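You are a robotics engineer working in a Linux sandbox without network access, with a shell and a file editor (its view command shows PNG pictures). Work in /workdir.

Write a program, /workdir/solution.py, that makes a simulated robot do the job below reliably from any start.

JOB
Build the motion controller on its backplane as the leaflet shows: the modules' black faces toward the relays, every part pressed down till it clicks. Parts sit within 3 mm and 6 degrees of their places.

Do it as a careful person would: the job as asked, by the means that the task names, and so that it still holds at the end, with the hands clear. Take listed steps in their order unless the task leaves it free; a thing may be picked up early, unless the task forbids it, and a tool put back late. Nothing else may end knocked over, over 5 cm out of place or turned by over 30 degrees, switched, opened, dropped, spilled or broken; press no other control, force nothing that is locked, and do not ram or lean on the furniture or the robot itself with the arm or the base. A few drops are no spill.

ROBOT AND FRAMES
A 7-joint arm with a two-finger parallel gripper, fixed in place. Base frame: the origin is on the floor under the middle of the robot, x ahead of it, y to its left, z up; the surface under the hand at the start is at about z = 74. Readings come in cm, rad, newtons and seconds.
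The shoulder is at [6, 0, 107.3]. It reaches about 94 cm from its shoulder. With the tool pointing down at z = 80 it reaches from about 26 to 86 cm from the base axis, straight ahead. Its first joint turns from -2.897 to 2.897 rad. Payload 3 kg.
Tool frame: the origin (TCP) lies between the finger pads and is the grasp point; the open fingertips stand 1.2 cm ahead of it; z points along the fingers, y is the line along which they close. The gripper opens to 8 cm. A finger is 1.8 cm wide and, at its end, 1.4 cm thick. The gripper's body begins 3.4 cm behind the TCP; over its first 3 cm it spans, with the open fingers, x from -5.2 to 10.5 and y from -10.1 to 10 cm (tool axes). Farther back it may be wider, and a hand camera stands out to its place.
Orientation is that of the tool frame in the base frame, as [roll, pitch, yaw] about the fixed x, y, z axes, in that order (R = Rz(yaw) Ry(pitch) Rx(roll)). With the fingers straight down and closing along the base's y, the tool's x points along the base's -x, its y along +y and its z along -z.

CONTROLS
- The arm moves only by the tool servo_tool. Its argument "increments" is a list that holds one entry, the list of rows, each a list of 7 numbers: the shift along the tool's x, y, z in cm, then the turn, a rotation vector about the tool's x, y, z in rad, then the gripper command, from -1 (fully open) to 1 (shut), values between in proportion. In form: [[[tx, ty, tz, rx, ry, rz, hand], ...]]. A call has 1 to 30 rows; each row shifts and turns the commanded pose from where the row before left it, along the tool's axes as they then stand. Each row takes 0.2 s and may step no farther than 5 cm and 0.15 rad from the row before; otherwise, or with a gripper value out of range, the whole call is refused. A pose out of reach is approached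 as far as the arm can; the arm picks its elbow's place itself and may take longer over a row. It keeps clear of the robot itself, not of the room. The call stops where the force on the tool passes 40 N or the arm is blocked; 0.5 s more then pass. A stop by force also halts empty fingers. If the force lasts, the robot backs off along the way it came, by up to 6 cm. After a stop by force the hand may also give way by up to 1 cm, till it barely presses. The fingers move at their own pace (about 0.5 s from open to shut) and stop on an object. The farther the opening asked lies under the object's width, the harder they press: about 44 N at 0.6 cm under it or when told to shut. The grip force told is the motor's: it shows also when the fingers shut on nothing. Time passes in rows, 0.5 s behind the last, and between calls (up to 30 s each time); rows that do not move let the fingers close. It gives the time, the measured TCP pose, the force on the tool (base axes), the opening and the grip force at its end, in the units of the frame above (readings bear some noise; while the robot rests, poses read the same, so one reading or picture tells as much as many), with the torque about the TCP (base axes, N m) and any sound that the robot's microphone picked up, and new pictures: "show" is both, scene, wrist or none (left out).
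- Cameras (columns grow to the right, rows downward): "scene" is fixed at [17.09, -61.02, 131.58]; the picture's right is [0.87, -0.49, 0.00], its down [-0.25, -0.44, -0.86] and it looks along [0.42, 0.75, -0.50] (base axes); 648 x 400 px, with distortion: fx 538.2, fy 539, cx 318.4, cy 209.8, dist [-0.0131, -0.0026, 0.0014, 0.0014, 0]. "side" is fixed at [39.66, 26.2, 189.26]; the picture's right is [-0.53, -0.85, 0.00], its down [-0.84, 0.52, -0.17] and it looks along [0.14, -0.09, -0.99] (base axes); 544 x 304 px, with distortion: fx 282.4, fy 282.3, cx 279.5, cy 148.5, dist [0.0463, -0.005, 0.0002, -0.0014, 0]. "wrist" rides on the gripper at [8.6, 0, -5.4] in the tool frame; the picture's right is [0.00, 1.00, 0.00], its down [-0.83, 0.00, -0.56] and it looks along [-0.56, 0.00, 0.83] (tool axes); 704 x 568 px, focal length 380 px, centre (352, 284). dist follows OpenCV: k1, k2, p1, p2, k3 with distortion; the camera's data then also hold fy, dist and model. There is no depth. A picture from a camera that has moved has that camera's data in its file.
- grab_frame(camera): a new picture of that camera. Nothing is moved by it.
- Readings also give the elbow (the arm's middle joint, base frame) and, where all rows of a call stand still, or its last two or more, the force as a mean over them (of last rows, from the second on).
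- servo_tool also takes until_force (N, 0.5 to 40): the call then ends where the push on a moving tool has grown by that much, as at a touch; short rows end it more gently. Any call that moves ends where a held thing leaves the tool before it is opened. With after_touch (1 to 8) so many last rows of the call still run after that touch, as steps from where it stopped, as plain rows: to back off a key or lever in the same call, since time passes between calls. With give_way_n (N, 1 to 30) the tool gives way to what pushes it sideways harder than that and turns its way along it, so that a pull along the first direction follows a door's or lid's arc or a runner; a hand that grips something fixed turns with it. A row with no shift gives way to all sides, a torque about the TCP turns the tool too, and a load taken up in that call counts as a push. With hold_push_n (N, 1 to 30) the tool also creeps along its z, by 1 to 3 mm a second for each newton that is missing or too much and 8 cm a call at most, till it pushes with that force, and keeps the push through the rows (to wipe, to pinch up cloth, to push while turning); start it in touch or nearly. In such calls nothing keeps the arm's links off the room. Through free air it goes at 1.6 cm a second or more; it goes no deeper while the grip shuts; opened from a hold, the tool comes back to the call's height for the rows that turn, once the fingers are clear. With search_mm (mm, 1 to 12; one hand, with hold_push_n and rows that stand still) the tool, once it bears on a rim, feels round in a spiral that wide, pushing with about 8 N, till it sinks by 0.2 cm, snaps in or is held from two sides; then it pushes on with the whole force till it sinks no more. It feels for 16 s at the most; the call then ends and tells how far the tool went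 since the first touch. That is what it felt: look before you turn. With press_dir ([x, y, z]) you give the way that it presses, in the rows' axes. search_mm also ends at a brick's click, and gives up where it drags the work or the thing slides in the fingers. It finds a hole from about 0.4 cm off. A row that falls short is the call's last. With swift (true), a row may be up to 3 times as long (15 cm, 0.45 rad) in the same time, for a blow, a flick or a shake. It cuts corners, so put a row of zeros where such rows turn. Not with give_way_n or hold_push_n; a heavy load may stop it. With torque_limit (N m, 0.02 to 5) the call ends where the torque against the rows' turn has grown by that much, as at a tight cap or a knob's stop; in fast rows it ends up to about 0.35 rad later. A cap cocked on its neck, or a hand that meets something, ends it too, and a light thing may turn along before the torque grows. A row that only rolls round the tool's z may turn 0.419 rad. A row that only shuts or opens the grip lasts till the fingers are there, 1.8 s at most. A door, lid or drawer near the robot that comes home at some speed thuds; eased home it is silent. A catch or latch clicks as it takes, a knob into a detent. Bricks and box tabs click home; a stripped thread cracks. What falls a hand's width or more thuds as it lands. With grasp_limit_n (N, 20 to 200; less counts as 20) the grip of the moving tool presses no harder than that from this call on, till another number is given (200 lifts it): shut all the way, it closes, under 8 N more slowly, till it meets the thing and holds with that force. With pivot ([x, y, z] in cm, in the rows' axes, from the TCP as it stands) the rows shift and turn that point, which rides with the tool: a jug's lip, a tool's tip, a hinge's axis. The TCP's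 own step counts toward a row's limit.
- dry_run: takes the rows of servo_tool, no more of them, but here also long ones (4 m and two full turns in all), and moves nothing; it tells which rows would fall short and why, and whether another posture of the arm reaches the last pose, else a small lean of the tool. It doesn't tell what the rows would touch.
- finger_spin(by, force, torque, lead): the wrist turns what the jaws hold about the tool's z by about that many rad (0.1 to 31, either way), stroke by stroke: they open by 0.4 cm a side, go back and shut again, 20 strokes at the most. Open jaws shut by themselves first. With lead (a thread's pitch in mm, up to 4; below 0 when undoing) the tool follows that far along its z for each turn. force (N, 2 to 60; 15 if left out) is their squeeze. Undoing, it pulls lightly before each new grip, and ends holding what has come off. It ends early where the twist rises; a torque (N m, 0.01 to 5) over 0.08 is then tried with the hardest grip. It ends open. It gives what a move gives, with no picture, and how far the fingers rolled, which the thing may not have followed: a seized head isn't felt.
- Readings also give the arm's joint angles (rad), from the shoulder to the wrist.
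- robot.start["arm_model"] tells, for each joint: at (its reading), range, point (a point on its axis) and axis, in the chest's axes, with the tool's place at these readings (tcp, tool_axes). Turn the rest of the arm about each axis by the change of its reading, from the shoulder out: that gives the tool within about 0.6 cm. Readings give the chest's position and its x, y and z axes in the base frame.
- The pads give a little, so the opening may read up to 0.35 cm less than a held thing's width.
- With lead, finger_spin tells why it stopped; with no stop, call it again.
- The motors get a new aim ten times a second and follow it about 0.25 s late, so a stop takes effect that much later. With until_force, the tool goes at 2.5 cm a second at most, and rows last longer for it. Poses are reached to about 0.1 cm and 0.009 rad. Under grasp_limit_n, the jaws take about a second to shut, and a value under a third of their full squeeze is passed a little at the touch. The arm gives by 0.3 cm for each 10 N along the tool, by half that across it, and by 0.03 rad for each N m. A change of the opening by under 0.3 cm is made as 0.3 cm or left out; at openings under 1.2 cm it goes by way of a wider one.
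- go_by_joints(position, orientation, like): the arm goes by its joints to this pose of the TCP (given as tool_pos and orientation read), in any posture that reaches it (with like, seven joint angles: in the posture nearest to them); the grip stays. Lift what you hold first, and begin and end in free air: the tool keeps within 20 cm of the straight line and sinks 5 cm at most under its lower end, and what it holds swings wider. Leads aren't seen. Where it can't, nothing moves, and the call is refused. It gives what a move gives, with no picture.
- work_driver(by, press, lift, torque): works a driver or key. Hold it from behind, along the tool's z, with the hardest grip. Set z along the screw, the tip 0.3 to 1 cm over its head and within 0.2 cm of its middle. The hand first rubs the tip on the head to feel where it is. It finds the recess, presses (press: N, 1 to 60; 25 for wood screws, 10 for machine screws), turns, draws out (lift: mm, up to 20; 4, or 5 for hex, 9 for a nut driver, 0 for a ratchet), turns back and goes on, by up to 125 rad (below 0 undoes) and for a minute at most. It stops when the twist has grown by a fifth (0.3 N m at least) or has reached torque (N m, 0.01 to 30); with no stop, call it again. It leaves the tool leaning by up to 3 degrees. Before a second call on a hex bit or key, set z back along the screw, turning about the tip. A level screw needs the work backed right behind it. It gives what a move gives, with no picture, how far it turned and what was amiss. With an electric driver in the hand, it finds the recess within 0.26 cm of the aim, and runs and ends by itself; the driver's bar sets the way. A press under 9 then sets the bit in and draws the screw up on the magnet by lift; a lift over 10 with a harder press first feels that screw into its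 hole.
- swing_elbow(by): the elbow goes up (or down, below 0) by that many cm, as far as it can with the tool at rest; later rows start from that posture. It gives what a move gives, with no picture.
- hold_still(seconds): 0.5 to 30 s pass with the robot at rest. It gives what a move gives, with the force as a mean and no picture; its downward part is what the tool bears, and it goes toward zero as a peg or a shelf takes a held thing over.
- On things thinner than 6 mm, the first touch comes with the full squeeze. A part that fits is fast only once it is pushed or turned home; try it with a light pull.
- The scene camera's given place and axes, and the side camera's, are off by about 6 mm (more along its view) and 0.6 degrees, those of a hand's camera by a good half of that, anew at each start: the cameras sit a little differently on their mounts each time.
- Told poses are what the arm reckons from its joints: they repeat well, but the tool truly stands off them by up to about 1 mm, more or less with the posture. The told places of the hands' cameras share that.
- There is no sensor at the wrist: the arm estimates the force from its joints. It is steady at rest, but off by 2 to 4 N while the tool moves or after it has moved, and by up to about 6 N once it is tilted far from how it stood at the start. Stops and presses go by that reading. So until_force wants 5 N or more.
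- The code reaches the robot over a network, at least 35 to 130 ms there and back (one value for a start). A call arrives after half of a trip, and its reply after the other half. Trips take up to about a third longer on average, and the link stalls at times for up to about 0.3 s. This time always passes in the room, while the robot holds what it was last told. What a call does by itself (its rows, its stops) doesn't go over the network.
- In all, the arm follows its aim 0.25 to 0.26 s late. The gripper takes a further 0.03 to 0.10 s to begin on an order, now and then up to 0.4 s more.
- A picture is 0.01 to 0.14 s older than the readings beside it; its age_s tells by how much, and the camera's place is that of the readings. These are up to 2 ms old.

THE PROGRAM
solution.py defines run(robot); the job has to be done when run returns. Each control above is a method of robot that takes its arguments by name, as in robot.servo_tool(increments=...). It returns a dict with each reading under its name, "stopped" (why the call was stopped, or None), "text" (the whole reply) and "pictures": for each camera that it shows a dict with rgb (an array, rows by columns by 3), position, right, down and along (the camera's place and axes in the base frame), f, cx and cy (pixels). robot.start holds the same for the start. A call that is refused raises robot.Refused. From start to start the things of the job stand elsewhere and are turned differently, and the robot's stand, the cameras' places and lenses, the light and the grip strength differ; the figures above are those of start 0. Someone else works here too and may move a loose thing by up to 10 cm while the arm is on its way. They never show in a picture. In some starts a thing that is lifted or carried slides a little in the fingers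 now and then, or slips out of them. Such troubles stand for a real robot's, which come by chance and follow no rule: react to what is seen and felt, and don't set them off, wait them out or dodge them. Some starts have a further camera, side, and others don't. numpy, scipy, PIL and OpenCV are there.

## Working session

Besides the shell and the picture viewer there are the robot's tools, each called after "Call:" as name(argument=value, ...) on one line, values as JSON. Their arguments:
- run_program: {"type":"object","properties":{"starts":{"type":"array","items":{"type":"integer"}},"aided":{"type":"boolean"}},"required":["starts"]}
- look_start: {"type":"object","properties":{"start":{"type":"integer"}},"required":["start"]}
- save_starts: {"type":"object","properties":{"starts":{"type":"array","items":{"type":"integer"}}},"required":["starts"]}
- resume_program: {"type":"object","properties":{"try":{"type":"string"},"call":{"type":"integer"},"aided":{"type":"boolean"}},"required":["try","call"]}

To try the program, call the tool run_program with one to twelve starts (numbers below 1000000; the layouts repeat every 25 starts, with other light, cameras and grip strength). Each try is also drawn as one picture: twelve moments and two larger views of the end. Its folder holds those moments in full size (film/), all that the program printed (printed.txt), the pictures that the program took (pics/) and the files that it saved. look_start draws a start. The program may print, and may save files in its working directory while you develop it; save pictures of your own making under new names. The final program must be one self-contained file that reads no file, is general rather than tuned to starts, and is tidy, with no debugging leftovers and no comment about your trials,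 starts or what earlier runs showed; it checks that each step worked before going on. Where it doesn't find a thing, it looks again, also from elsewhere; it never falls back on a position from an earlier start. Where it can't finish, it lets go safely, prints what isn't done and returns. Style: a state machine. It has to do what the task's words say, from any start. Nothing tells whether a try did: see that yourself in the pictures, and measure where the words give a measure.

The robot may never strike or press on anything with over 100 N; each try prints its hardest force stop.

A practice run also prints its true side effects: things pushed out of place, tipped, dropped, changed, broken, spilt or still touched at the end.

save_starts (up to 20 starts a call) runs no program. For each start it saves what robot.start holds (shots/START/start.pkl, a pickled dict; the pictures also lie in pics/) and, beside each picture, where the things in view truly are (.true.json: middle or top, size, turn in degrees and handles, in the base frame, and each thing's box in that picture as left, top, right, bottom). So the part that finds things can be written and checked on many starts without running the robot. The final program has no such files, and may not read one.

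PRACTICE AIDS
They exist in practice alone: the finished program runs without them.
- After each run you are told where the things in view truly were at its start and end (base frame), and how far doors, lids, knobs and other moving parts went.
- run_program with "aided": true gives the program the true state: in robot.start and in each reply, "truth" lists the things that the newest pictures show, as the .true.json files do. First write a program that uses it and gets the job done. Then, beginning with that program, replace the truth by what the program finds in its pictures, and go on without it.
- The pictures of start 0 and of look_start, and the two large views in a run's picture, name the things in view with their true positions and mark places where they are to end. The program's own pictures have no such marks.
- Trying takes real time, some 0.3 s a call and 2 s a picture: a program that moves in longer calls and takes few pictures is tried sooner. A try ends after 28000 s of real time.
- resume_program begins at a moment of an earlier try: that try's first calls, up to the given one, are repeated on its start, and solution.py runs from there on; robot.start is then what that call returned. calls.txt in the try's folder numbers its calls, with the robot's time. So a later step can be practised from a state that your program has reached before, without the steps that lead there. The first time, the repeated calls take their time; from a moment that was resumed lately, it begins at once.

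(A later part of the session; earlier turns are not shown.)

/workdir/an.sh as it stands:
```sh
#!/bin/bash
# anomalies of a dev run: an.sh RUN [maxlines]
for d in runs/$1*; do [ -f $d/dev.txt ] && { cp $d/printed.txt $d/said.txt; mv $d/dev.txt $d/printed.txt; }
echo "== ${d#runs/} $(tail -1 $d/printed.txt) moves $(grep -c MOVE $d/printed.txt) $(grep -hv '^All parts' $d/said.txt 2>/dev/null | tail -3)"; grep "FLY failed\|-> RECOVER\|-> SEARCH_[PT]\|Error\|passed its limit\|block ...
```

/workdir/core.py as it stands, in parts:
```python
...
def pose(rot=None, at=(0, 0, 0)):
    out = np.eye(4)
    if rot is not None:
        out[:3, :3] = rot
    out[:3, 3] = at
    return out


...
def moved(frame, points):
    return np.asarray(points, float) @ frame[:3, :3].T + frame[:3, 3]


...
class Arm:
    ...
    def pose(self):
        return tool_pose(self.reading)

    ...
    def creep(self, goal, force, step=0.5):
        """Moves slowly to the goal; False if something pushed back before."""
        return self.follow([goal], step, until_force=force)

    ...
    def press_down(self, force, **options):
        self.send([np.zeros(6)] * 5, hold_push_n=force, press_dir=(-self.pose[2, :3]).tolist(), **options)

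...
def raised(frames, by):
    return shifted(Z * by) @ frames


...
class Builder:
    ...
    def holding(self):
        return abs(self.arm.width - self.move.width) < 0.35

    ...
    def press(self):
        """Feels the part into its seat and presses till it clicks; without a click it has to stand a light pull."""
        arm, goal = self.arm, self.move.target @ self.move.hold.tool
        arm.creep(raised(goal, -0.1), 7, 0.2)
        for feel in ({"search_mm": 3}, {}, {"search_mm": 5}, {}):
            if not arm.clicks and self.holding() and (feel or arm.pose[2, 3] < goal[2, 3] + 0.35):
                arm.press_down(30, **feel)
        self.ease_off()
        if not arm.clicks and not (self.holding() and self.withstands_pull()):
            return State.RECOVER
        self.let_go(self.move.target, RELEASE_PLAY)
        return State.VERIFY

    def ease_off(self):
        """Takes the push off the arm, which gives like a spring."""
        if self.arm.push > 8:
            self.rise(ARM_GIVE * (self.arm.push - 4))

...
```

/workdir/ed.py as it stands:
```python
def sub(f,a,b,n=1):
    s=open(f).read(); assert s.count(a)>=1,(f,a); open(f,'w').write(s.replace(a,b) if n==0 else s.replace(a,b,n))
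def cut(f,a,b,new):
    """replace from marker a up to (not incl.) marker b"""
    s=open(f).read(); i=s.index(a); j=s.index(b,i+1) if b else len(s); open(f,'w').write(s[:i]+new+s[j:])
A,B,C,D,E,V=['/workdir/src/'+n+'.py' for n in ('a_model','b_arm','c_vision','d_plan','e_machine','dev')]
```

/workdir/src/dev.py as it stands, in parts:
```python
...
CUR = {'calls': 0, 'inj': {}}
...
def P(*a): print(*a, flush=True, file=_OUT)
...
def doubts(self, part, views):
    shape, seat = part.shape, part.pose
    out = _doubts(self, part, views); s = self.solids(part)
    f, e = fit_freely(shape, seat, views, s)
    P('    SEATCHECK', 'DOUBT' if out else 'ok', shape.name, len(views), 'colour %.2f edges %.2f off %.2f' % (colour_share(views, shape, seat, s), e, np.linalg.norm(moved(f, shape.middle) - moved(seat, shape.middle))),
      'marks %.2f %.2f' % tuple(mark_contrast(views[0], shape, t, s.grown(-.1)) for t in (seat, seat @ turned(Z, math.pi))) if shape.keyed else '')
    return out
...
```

Call:
run_program(starts=[119,123,142,139,143,149], aided=true)

```text
start 119: the program ran to its end; ended at 551 s after 278 calls; force stops 1, the hardest at 40 N; side effects: none; picture: runs/030_start119/film.png
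truly, at the start (base frame, cm): supply module middle [44.3, 56.5, 75.9], turned -19.0 degrees; processor module middle [48.7, 24.2, 76.2], turned 39.0 degrees; input module middle [23.9, 65.4, 75.2], turned -8.0 degrees; output module middle [62.3, 8.1, 75.2], turned -178.0 degrees; safety module middle [76.4, 12.7, 75.2], turned -114.0 degrees; axis module middle [82.9, 19.4, 75.5], turned -26.0 degrees; terminal block middle [43.4, 67.3, 74.7], turned -50.0 degrees; memory block middle [61.6, 55.5, 74.7], turned -12.0 degrees; terminal block middle [41.8, 43.1, 74.7], turned 76.0 degrees; terminal block middle [92.3, 11.5, 74.7], turned 88.0 degrees; terminal block middle [73.4, 38.7, 74.7], turned -99.0 degrees; terminal block middle [82.2, 32.4, 74.7], turned 96.0 degrees; plug-in relay middle [55.9, 19.6, 75.1], turned -13.0 degrees; plug-in relay middle [20.3, 43.4, 75.1], turned 42.0 degrees; plug-in relay middle [38.6, 37.0, 75.1], turned 29.0 degrees; fuse carrier middle [74.7, 21.7, 74.7], turned -45.0 degrees
truly, at the end (base frame, cm): supply module middle [44.3, 56.5, 75.9], turned -19.0 degrees; processor module middle [48.7, 24.2, 76.2], turned 39.0 degrees; input module middle [23.9, 65.4, 75.2], turned -8.0 degrees; output module middle [62.3, 8.1, 75.2], turned -178.0 degrees; safety module middle [76.4, 12.7, 75.2], turned -114.0 degrees; axis module middle [82.9, 19.4, 75.5], turned -26.0 degrees; terminal block middle [43.4, 67.3, 74.7], turned -50.0 degrees; memory block middle [61.6, 55.5, 74.7], turned -12.0 degrees; terminal block middle [41.8, 43.1, 74.7], turned 76.0 degrees; terminal block middle [92.3, 11.5, 74.7], turned 88.0 degrees; terminal block middle [70.7, 2.3, 74.7], turned 91.0 degrees; terminal block middle [82.2, 32.4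, 74.7], turned 96.0 degrees; plug-in relay middle [55.1, 30.7, 76.9], turned -44.0 degrees; plug-in relay middle [48.6, 37.3, 77.0], turned 135.0 degrees; plug-in relay middle [51.8, 34.0, 77.0], turned 135.0 degrees; fuse carrier middle [59.3, 26.5, 76.3], turned -45.0 degrees

start 123: the program ran to its end; ended at 690 s after 371 calls; force stops 0; side effects: none; picture: runs/030_start123/film.png
truly, at the start (base frame, cm): supply module middle [39.7, 12.4, 75.9], turned 169.0 degrees; processor module middle [65.6, 11.2, 76.2], turned 115.0 degrees; input module middle [62.6, -6.0, 75.2], turned 171.0 degrees; output module middle [50.2, -63.0, 75.2], turned -164.0 degrees; safety module middle [67.2, -52.8, 75.2], turned 34.0 degrees; axis module middle [49.3, -49.1, 75.5], turned 49.0 degrees; terminal block middle [71.0, 3.6, 74.7], turned -94.0 degrees; memory block middle [42.1, -30.8, 74.7], turned 56.0 degrees; terminal block middle [50.2, 2.2, 74.7], turned -67.0 degrees; terminal block middle [68.1, -14.1, 74.7], turned -4.0 degrees; terminal block middle [28.9, -40.4, 74.7], turned -45.0 degrees; terminal block middle [41.7, -44.9, 74.7], turned 111.0 degrees; plug-in relay middle [48.8, 12.4, 75.1], turned 159.0 degrees; plug-in relay middle [70.1, -25.2, 75.1], turned -174.0 degrees; plug-in relay middle [39.4, -4.1, 75.1], turned 43.0 degrees; fuse carrier middle [41.3, -37.3, 74.7], turned 70.0 degrees
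truly, at the end (base frame, cm): supply module middle [39.7, 12.4, 75.9], turned 169.0 degrees; processor module middle [65.6, 11.2, 76.2], turned 115.0 degrees; input module middle [62.6, -6.0, 75.2], turned 171.0 degrees; output module middle [50.2, -63.0, 75.2], turned -164.0 degrees; safety module middle [67.2, -52.8, 75.2], turned 34.0 degrees; axis module middle [49.3, -49.1, 75.5], turned 49.0 degrees; terminal block middle [71.0, 3.6, 74.7], turned -94.0 degrees; memory block middle [42.1, -30.8, 74.7], turned 56.0 degrees; terminal block middle [50.2, 2.2, 74.7], turned -67.0 degrees; terminal block middle [68.1, -14.1, 74.7], turned -4.0 degrees; terminal block middle [28.9, -40.4, 74.7], turned -45.0 degrees; terminal block middle [41.7, -44.9, 74.7], turned 111.0 degrees; plug-in relay middle [50.7, -27.2, 77.0], turned -90.0 degrees; plug-in relay middle [50.7, -22.6, 76.9], turned 90.0 degrees; plug-in relay middle [50.7, -18.0, 76.9], turned 90.0 degrees; fuse carrier middle [50.7, -33.2, 76.3], turned -90.0 degrees

start 142: the program ran to its end; ended at 499 s after 265 calls; force stops 1, the hardest at 40 N; side effects: none; picture: runs/030_start142/film.png
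truly, at the start (base frame, cm): supply module middle [71.2, 34.9, 75.9], turned -1.0 degrees; processor module middle [74.4, 19.1, 76.2], turned -110.0 degrees; input module middle [59.8, 47.4, 75.2], turned 34.0 degrees; output module middle [49.8, -11.2, 75.2], turned -20.0 degrees; safety module middle [43.6, 5.2, 75.2], turned 144.0 degrees; axis module middle [72.9, -17.5, 75.5], turned -121.0 degrees; terminal block middle [56.6, 29.8, 74.7], turned -139.0 degrees; memory block middle [43.5, 20.3, 74.7], turned 36.0 degrees; terminal block middle [50.6, 39.1, 74.7], turned 121.0 degrees; terminal block middle [77.2, -1.0, 74.7], turned -60.0 degrees; terminal block middle [75.9, -6.6, 74.7], turned -114.0 degrees; terminal block middle [63.1, -15.9, 74.7], turned 34.0 degrees; plug-in relay middle [77.7, 28.7, 75.1], turned -1.0 degrees; plug-in relay middle [69.9, 26.9, 75.1], turned 148.0 degrees; plug-in relay middle [50.3, 12.6, 75.1], turned 109.0 degrees; fuse carrier middle [56.7, -25.8, 74.7], turned -52.0 degrees
truly, at the end (base frame, cm): supply module middle [71.2, 34.9, 75.9], turned -1.0 degrees; processor module middle [74.4, 19.1, 76.2], turned -110.0 degrees; input module middle [59.8, 47.4, 75.2], turned 34.0 degrees; output module middle [49.8, -11.2, 75.2], turned -20.0 degrees; safety module middle [43.6, 5.2, 75.2], turned 144.0 degrees; axis module middle [72.9, -17.5, 75.5], turned -121.0 degrees; terminal block middle [56.6, 29.8, 74.7], turned -139.0 degrees; memory block middle [43.5, 20.3, 74.7], turned 36.0 degrees; terminal block middle [50.6, 39.1, 74.7], turned 121.0 degrees; terminal block middle [77.2, -1.0, 74.7], turned -60.0 degrees; terminal block middle [75.9, -6.6, 74.7], turned -114.0 degrees; terminal block middle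 [63.1, -15.9, 74.7], turned 34.0 degrees; plug-in relay middle [55.7, 12.4, 77.0], turned 90.0 degrees; plug-in relay middle [55.7, 17.0, 77.0], turned -89.0 degrees; plug-in relay middle [55.7, 7.8, 77.0], turned -90.0 degrees; fuse carrier middle [55.7, 1.8, 76.3], turned -90.0 degrees

start 139: the program ran to its end; ended at 517 s after 262 calls; force stops 0; side effects: none; picture: runs/030_start139/film.png
truly, at the start (base frame, cm): supply module middle [71.9, 40.9, 75.9], turned -62.0 degrees; processor module middle [68.4, 28.0, 76.2], turned -105.0 degrees; input module middle [59.1, 23.7, 75.2], turned -109.0 degrees; output module middle [34.3, -6.5, 75.2], turned 73.0 degrees; safety module middle [67.3, -20.6, 75.2], turned 149.0 degrees; axis module middle [54.8, -22.4, 75.5], turned 67.0 degrees; terminal block middle [71.6, 8.8, 74.7], turned 146.0 degrees; memory block middle [71.2, 0.0, 74.7], turned -97.0 degrees; terminal block middle [54.0, 48.1, 74.7], turned 169.0 degrees; terminal block middle [66.0, -32.6, 74.7], turned -65.0 degrees; terminal block middle [45.2, -21.6, 74.7], turned 29.0 degrees; terminal block middle [72.1, -13.0, 74.7], turned 15.0 degrees; plug-in relay middle [39.6, 12.4, 75.1], turned 73.0 degrees; plug-in relay middle [41.4, 20.7, 75.1], turned 40.0 degrees; plug-in relay middle [39.7, 2.9, 75.1], turned -164.0 degrees; fuse carrier middle [75.5, -38.6, 74.7], turned 138.0 degrees
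truly, at the end (base frame, cm): supply module middle [71.9, 40.9, 75.9], turned -62.0 degrees; processor module middle [68.4, 28.0, 76.2], turned -105.0 degrees; input module middle [59.1, 23.7, 75.2], turned -109.0 degrees; output module middle [34.3, -6.5, 75.2], turned 73.0 degrees; safety module middle [67.3, -20.6, 75.2], turned 149.0 degrees; axis module middle [54.8, -22.4, 75.5], turned 67.0 degrees; terminal block middle [71.6, 8.8, 74.7], turned 146.0 degrees; memory block middle [71.2, 0.0, 74.7], turned -97.0 degrees; terminal block middle [54.0, 48.1, 74.7], turned 169.0 degrees; terminal block middle [66.0, -32.6, 74.7], turned -65.0 degrees; terminal block middle [45.2, -21.6, 74.7], turned 29.0 degrees; terminal block middle [72.1, -13.0, 74.7], turned 15.0 degrees; plug-in relay middle [50.7, 2.8, 77.0], turned -90.0 degrees; plug-in relay middle [50.7, 7.4, 77.0], turned -90.0 degrees; plug-in relay middle [50.7, 12.0, 76.9], turned -90.0 degrees; fuse carrier middle [50.7, -7.8, 76.3], turned -90.0 degrees

start 143: the program ran to its end; ended at 576 s after 292 calls; force stops 0; side effects: none; picture: runs/030_start143/film.png
truly, at the start (base frame, cm): supply module middle [63.2, 52.4, 75.9], turned 98.0 degrees; processor module middle [50.1, 17.7, 76.2], turned -133.0 degrees; input module middle [60.8, 64.4, 75.2], turned -49.0 degrees; output module middle [67.7, -9.4, 75.2], turned -156.0 degrees; safety module middle [66.3, -19.0, 75.2], turned -33.0 degrees; axis module middle [45.7, 3.2, 75.5], turned 26.0 degrees; terminal block middle [79.2, 10.4, 74.7], turned 14.0 degrees; memory block middle [79.5, 16.7, 74.7], turned 43.0 degrees; terminal block middle [77.4, 25.4, 74.7], turned -67.0 degrees; terminal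 block middle [68.4, -0.8, 74.7], turned 9.0 degrees; terminal block middle [90.2, -13.7, 74.7], turned 82.0 degrees; terminal block middle [78.8, -13.6, 74.7], turned 93.0 degrees; plug-in relay middle [57.6, 42.3, 75.1], turned -112.0 degrees; plug-in relay middle [80.6, 37.6, 75.1], turned 82.0 degrees; plug-in relay middle [47.5, 34.6, 75.1], turned 65.0 degrees; fuse carrier middle [49.7, -7.1, 74.7], turned 46.0 degrees
truly, at the end (base frame, cm): supply module middle [63.2, 52.4, 75.9], turned 98.0 degrees; processor module middle [50.1, 17.7, 76.2], turned -133.0 degrees; input module middle [60.8, 64.4, 75.2], turned -49.0 degrees; output module middle [67.7, -9.4, 75.2], turned -156.0 degrees; safety module middle [66.3, -19.0, 75.2], turned -33.0 degrees; axis module middle [45.7, 3.2, 75.5], turned 26.0 degrees; terminal block middle [79.2, 10.4, 74.7], turned 14.0 degrees; memory block middle [79.5, 17.0, 74.7], turned 46.0 degrees; terminal block middle [77.4, 25.4, 74.7], turned -67.0 degrees; terminal block middle [68.4, -0.8, 74.7], turned 9.0 degrees; terminal block middle [90.2, -13.7, 74.7], turned 82.0 degrees; terminal block middle [78.8, -13.6, 74.7], turned 93.0 degrees; plug-in relay middle [60.7, 27.4, 77.0], turned -90.0 degrees; plug-in relay middle [60.7, 22.8, 76.9], turned 91.0 degrees; plug-in relay middle [60.7, 32.0, 77.0], turned -90.0 degrees; fuse carrier middle [60.7, 12.2, 76.3], turned -90.0 degrees

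start 149: the program ran to its end; ended at 547 s after 284 calls; force stops 0; side effects: none; picture: runs/030_start149/film.png
truly, at the start (base frame, cm): supply module middle [75.9, 24.6, 75.9], turned 87.0 degrees; processor module middle [61.2, 27.8, 76.2], turned 178.0 degrees; input module middle [58.2, 48.0, 75.2], turned -99.0 degrees; output module middle [39.4, -2.5, 75.2], turned -118.0 degrees; safety module middle [75.7, 10.8, 75.2], turned 37.0 degrees; axis module middle [60.9, -17.3, 75.5], turned -149.0 degrees; terminal block middle [77.4, 40.5, 74.7], turned -29.0 degrees; memory block middle [47.0, 18.8, 74.7], turned 75.0 degrees; terminal block middle [59.3, 35.7, 74.7], turned -178.0 degrees; terminal block middle [60.2, -30.5, 74.7], turned -47.0 degrees; terminal block middle [32.9, -13.2, 74.7], turned -157.0 degrees; terminal block middle [40.5, 5.3, 74.7], turned -95.0 degrees; plug-in relay middle [40.5, 19.6, 75.1], turned 157.0 degrees; plug-in relay middle [46.1, 11.9, 75.1], turned 179.0 degrees; plug-in relay middle [68.9, 36.1, 75.1], turned -21.0 degrees; fuse carrier middle [78.6, -25.9, 74.7], turned -179.0 degrees
truly, at the end (base frame, cm): supply module middle [75.9, 24.6, 75.9], turned 87.0 degrees; processor module middle [61.2, 27.8, 76.2], turned 178.0 degrees; input module middle [58.2, 48.0, 75.2], turned -99.0 degrees; output module middle [39.4, -2.5, 75.2], turned -118.0 degrees; safety module middle [70.5, -31.0, 75.2], turned 40.0 degrees; axis module middle [60.9, -17.3, 75.5], turned -149.0 degrees; terminal block middle [77.4, 40.5, 74.7], turned -29.0 degrees; memory block middle [47.0, 18.8, 74.7], turned 75.0 degrees; terminal block middle [59.3, 35.7, 74.7], turned -178.0 degrees;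 terminal block middle [60.2, -30.5, 74.7], turned -47.0 degrees; terminal block middle [32.9, -13.2, 74.7], turned -157.0 degrees; terminal block middle [40.5, 5.3, 74.7], turned -95.0 degrees; plug-in relay middle [55.7, 12.4, 77.0], turned -90.0 degrees; plug-in relay middle [55.7, 17.0, 77.0], turned 90.0 degrees; plug-in relay middle [55.7, 7.8, 77.0], turned -90.0 degrees; fuse carrier middle [55.7, 1.8, 76.3], turned 90.0 degrees
```

```bash
cd /workdir && ./an.sh 030 4 | cut -c1-200; grep -h "^RES " runs/030*/printed.txt | sort | sed "s/'//g; s/, / /g"
```

```text
== 030_start119 RESULT built 17  sim 551 real 306 MB 198 moves 15 
 c274 {'hold_push_n': 30} [62.68, 23.31, 77.87] F [1.5, 0.7, 1.8] w 1.31 snap  5:  passed its limit at 40 N 
== 030_start123 RESULT built 17  sim 690 real 368 MB 199 moves 22 
[13] t=212 c=105 ALIGN -> RECOVER
[15] t=413 c=216 SET_DOWN -> RECOVER
[15] t=456 c=237 SET_DOWN -> RECOVER
[15] t=514 c=272 ALIGN -> RECOVER
== 030_start139 RESULT built 17  sim 517 real 283 MB 197 moves 15 
[12] t=76 c=31 APPROACH -> CHOOSE
 UNWIND [ 2.18 0.07 -2.48 2.71 0.08 0.48 1.58] [-0.23 -0.53 -0.2 2.54 -0.11 1.13 -0.35]
== 030_start142 RESULT built 17  sim 498 real 278 MB 200 moves 15 
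[14] t=258 c=134 CHOOSE -> CHOOSE
 MOVE relay STRAY [50.31 12.61 75.05] [1. 0. 0.] tilt -10 roll 0 skew 0 open 5.1 merit 0.84 -> [46.86 25.01 75.16]
 c221 {'hold_push_n': 30} [55.72, 1.8, 77.95] F [2.8, -1.5, 0.2] w 1.32 snap  4:  passed its limit at 40 N 
== 030_start143 RESULT built 17  sim 576 real 320 MB 195 moves 15 
[12] t=92 c=40 GRASP -> RECOVER
[12] t=123 c=58 GRASP -> RECOVER
[14] t=350 c=175 CHOOSE -> CHOOSE
 MOVE relay STRAY [80.54 37.77 75. ] [-1. -0. -0.] tilt 20 roll 1 skew 0 open 5.1 merit 0.86 -> [41.33 44.07 75.04]
== 030_start149 RESULT built 17  sim 546 real 288 MB 195 moves 16 
RES creep fuse click 1 end (0 [-0.03 0.01 -0.11]) [before [] touch [-0.05 0.06 1.0] creep [0.0 0.0 -0.04] 1]
RES creep fuse click 1 end (0 [-0.05 -0.02 -0.03]) [before [] touch [0.03 0.05 0.56] creep [-0.01 0.03 -0.01] 1]
RES creep fuse click 1 end [] [before [] touch [-0.03 -0.02 1.06] creep [-0.04 -0.01 1.05] 0 0 [-0.05 -0.02 1.03] 0 [-0.06 -0.03 1.02] 3 [-0.01 -0.09 -0.01]]
RES creep fuse click 1 end [] [before [] touch [0.01 0.02 0.99] creep [0.03 0.07 -0.06] 1]
RES creep fuse click 1 end [] [before [] touch [0.01 0.03 0.87] creep [-0.01 0.02 -0.04] 1]
RES creep fuse click 1 end [] [before [] touch [0.01 0.04 0.57] creep [0.01 0.03 -0.06] 1]
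RES creep rela click 1 end (0 [-0.0 -0.0 0.05]) [before (0 [-0.1 -0.0 1.25]) touch [-0.02 -0.02 0.66] creep [-0.01 -0.03 0.07] 1]
RES creep rela click 1 end (0 [-0.03 0.01 -0.11]) [before (1 [-0.03 0.01 1.09]) touch [-0.07 0.06 0.7] creep [0.01 0.07 0.05] 1]
RES creep rela click 1 end (0 [-0.06 -0.03 0.07]) [before (1 [-0.06 -0.03 1.47]) touch [-0.01 0.03 0.61] creep [0.01 0.06 -0.07] 1]
RES creep rela click 1 end (0 [0.02 -0.0 -0.01]) [before (0 [0.02 -0.1 1.19]) touch [0.02 0.05 0.65] creep [-0.02 0.07 -0.03] 1]
RES creep rela click 1 end (0 [0.02 -0.01 -0.01]) [before (0 [0.02 0.09 1.19]) touch [-0.04 -0.01 0.65] creep [-0.02 0.03 -0.02] 1]
RES creep rela click 1 end (0 [0.05 -0.03 -0.04]) [before (0 [0.05 -0.03 1.36]) touch [0.03 0.06 0.53] creep [-0.0 0.03 -0.1] 1]
RES creep rela click 1 end (0 [0.05 -0.03 -0.04]) [before (1 [0.05 -0.03 1.16]) touch [-0.0 0.04 0.65] creep [-0.01 0.07 -0.01] 1]
RES creep rela click 1 end (0 [0.11 0.08 0.11]) [before [] touch [-0.03 -0.02 0.55] creep [-0.01 0.02 -0.13] 1]
RES straight fuse click 1 end (0 [-0.0 0.01 -0.05]) [before [] touch [-0.0 0.1 0.54] 0 [-0.01 0.11 -0.1]]
RES straight fuse click 1 end (0 [0.02 -0.0 -0.11]) [before [] touch [0.04 0.04 0.54] 0 [0.02 0.02 -0.01]]
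RES straight fuse click 1 end (0 [0.05 -0.04 -0.14]) [before [] touch [0.01 0.1 0.73] 0 [-0.0 0.14 -0.11]]
RES straight fuse click 1 end (0 [0.11 0.05 0.01]) [before [] touch [-0.01 0.09 0.71] 0 [-0.02 0.07 -0.04]]
RES straight fuse click 1 end [] [before [] touch [-0.01 0.07 0.54] 0 [0.01 0.06 -0.04]]
RES straight fuse click 1 end [] [before [] touch [-0.03 0.1 1.04] 0 [-0.0 0.12 -0.01]]
RES straight rela click 1 end (0 [-0.0 -0.0 0.05]) [before (1 [-0.0 -0.1 1.35]) touch [-0.02 0.09 0.58] 0 [-0.03 0.09 -0.05]]
RES straight rela click 1 end (0 [-0.0 -0.01 -0.05]) [before (0 [-0.1 -0.11 1.25]) touch [0.07 0.08 0.64] 0 [0.01 0.1 0.01]]
RES straight rela click 1 end (0 [-0.03 0.0 -0.11]) [before (0 [0.07 0.01 1.19]) touch [-0.06 0.03 0.65] 0 [0.0 0.04 -0.03]]
RES straight rela click 1 end (0 [-0.03 0.01 -0.01]) [before (0 [-0.03 0.01 1.19]) touch [0.06 0.02 0.64] 0 [0.01 0.04 -0.02]]
RES straight rela click 1 end (0 [-0.05 0.03 0.07]) [before (0 [-0.05 -0.11 1.27]) touch [-0.02 0.02 0.69] 0 [0.01 0.04 0.01]]
RES straight rela click 1 end (0 [0.01 -0.03 -0.03]) [before (0 [0.01 -0.17 1.27]) touch [-0.02 0.17 0.71] 0 [0.02 0.22 0.04]]
RES straight rela click 1 end (0 [0.02 -0.0 -0.01]) [before (1 [0.02 -0.0 1.19]) touch [-0.09 0.04 0.71] 0 [-0.03 0.03 0.02]]
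RES straight rela click 1 end (0 [0.05 -0.03 -0.04]) [before (1 [-0.05 -0.03 1.26]) touch [-0.0 0.05 0.66] 0 [-0.02 0.07 -0.02]]
RES straight rela click 1 end (0 [0.11 0.07 0.01]) [before (0 [0.11 0.07 1.41]) touch [-0.02 0.04 0.51] 0 [-0.01 0.07 -0.13]]
RES straight rela click 1 end (0 [0.11 0.09 0.11]) [before (0 [0.11 -0.01 1.41]) touch [0.01 0.06 0.61] 0 [-0.04 0.11 -0.04]]
```

```bash
cd /workdir && sed -n 218,236p src/a_model.py && cat > /tmp/e3.py <<'EOF'
from ed import *
sub(E,'''        """Feels the part into its seat and presses till it clicks; without a click it has to stand a light pull."""
        arm, goal = self.arm, self.move.target @ self.move.hold.tool
        arm.creep(raised(goal, -0.1), 7, 0.2)
        for feel in ({"search_mm": 3}, {}, {"search_mm": 5}, {}):
            if not arm.clicks and self.holding() and (feel or arm.pose[2, 3] < goal[2, 3] + 0.35):
                arm.press_down(30, **feel)
''','''        """Pushes the part straight down till it clicks, and feels for the seat only if it catches on the rim.

        Without a click it has to stand a light pull.
        """
        arm = self.arm
        arm.creep(raised(self.move.target @ self.move.hold.tool, -0.1), 7, 0.2)
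        if self.way_left() < self.move.part.shape.plug + 0.15:
            arm.creep(raised(arm.pose, -self.way_left() - 1.0), 28, 0.15)
        for feel in ({}, {"search_mm": 3}, {}, {"search_mm": 5}, {}):
            if not arm.clicks and self.holding() and (feel or self.way_left() < 0.35):
                arm.press_down(30, **feel)
''')
sub(E,'''    def ease_off(self):
''','''    def way_left(self):
        """How far the held part still has to sink."""
        return self.arm.pose[2, 3] - (self.move.target @ self.move.hold.tool)[2, 3]

    def ease_off(self):
''')
sub(V,'''    P('    SEATCHECK', ''','''    m = moved(seat, shape.middle); t = [t for t in CUR.get('truth') or [] if np.linalg.norm(t['centre'] - m) < 1.2]
    if t and len(views) == 1: P('    TILT', shape.name.split()[-1], t[0]['tilt'], 'clicks', CUR['b'].arm.clicks)
    P('    SEATCHECK', ''')
EOF
./py /tmp/e3.py; python3 build.py dev; awk 'length>120' core.py | wc -l
```

```text
def terminal_block(name, colour):
    holes = np.arange(-1.25, 1.3, 0.5)
    marks = [(patch(s * 0.7, holes, [1.82, 1.96]), patch(s * 0.7, holes, [1.3, 1.45]), s * X, 0.0)
             for s in (-1, 1)]
    return Shape(name + " terminal block", [(block(1.0, 2.8, 0, 0.9), colour),
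                                            (block(1.4, 3.4, 0.9, 2.7), colour)], 0.9, 1, marks)


MEMORY = Shape("memory block", [(block(1.2, 1.7, 0, 0.95), METAL),
                                (block(1.42, 1.92, 0.95, 2.76), BLACK)], 0.9, 1)
RELAY = Shape("relay", [(block(1.7, 0.12, 0, 0.7, (0, -0.74)), UNSEEN),
                        (block(1.7, 0.12, 0, 0.7, (0, 0.74)), UNSEEN),
                        (block(2.2, 2.8, 0.7, 1.1), BLACK),
                        (block(2.12, 2.72, 1.1, 4.1), ORANGE)], 0.7, 0)
FUSE = Shape("fuse carrier", [(block(1.0, 2.2, 0, 1.2), BLACK),
                              (block(1.4, 2.6, 1.2, 3.1), PURPLE)], 1.2, 0)

# The backplane's frame: origin on the table under its middle, x along the row of bays,
# y from the relays toward the modules.  A module's black face is its -y face.
0
```

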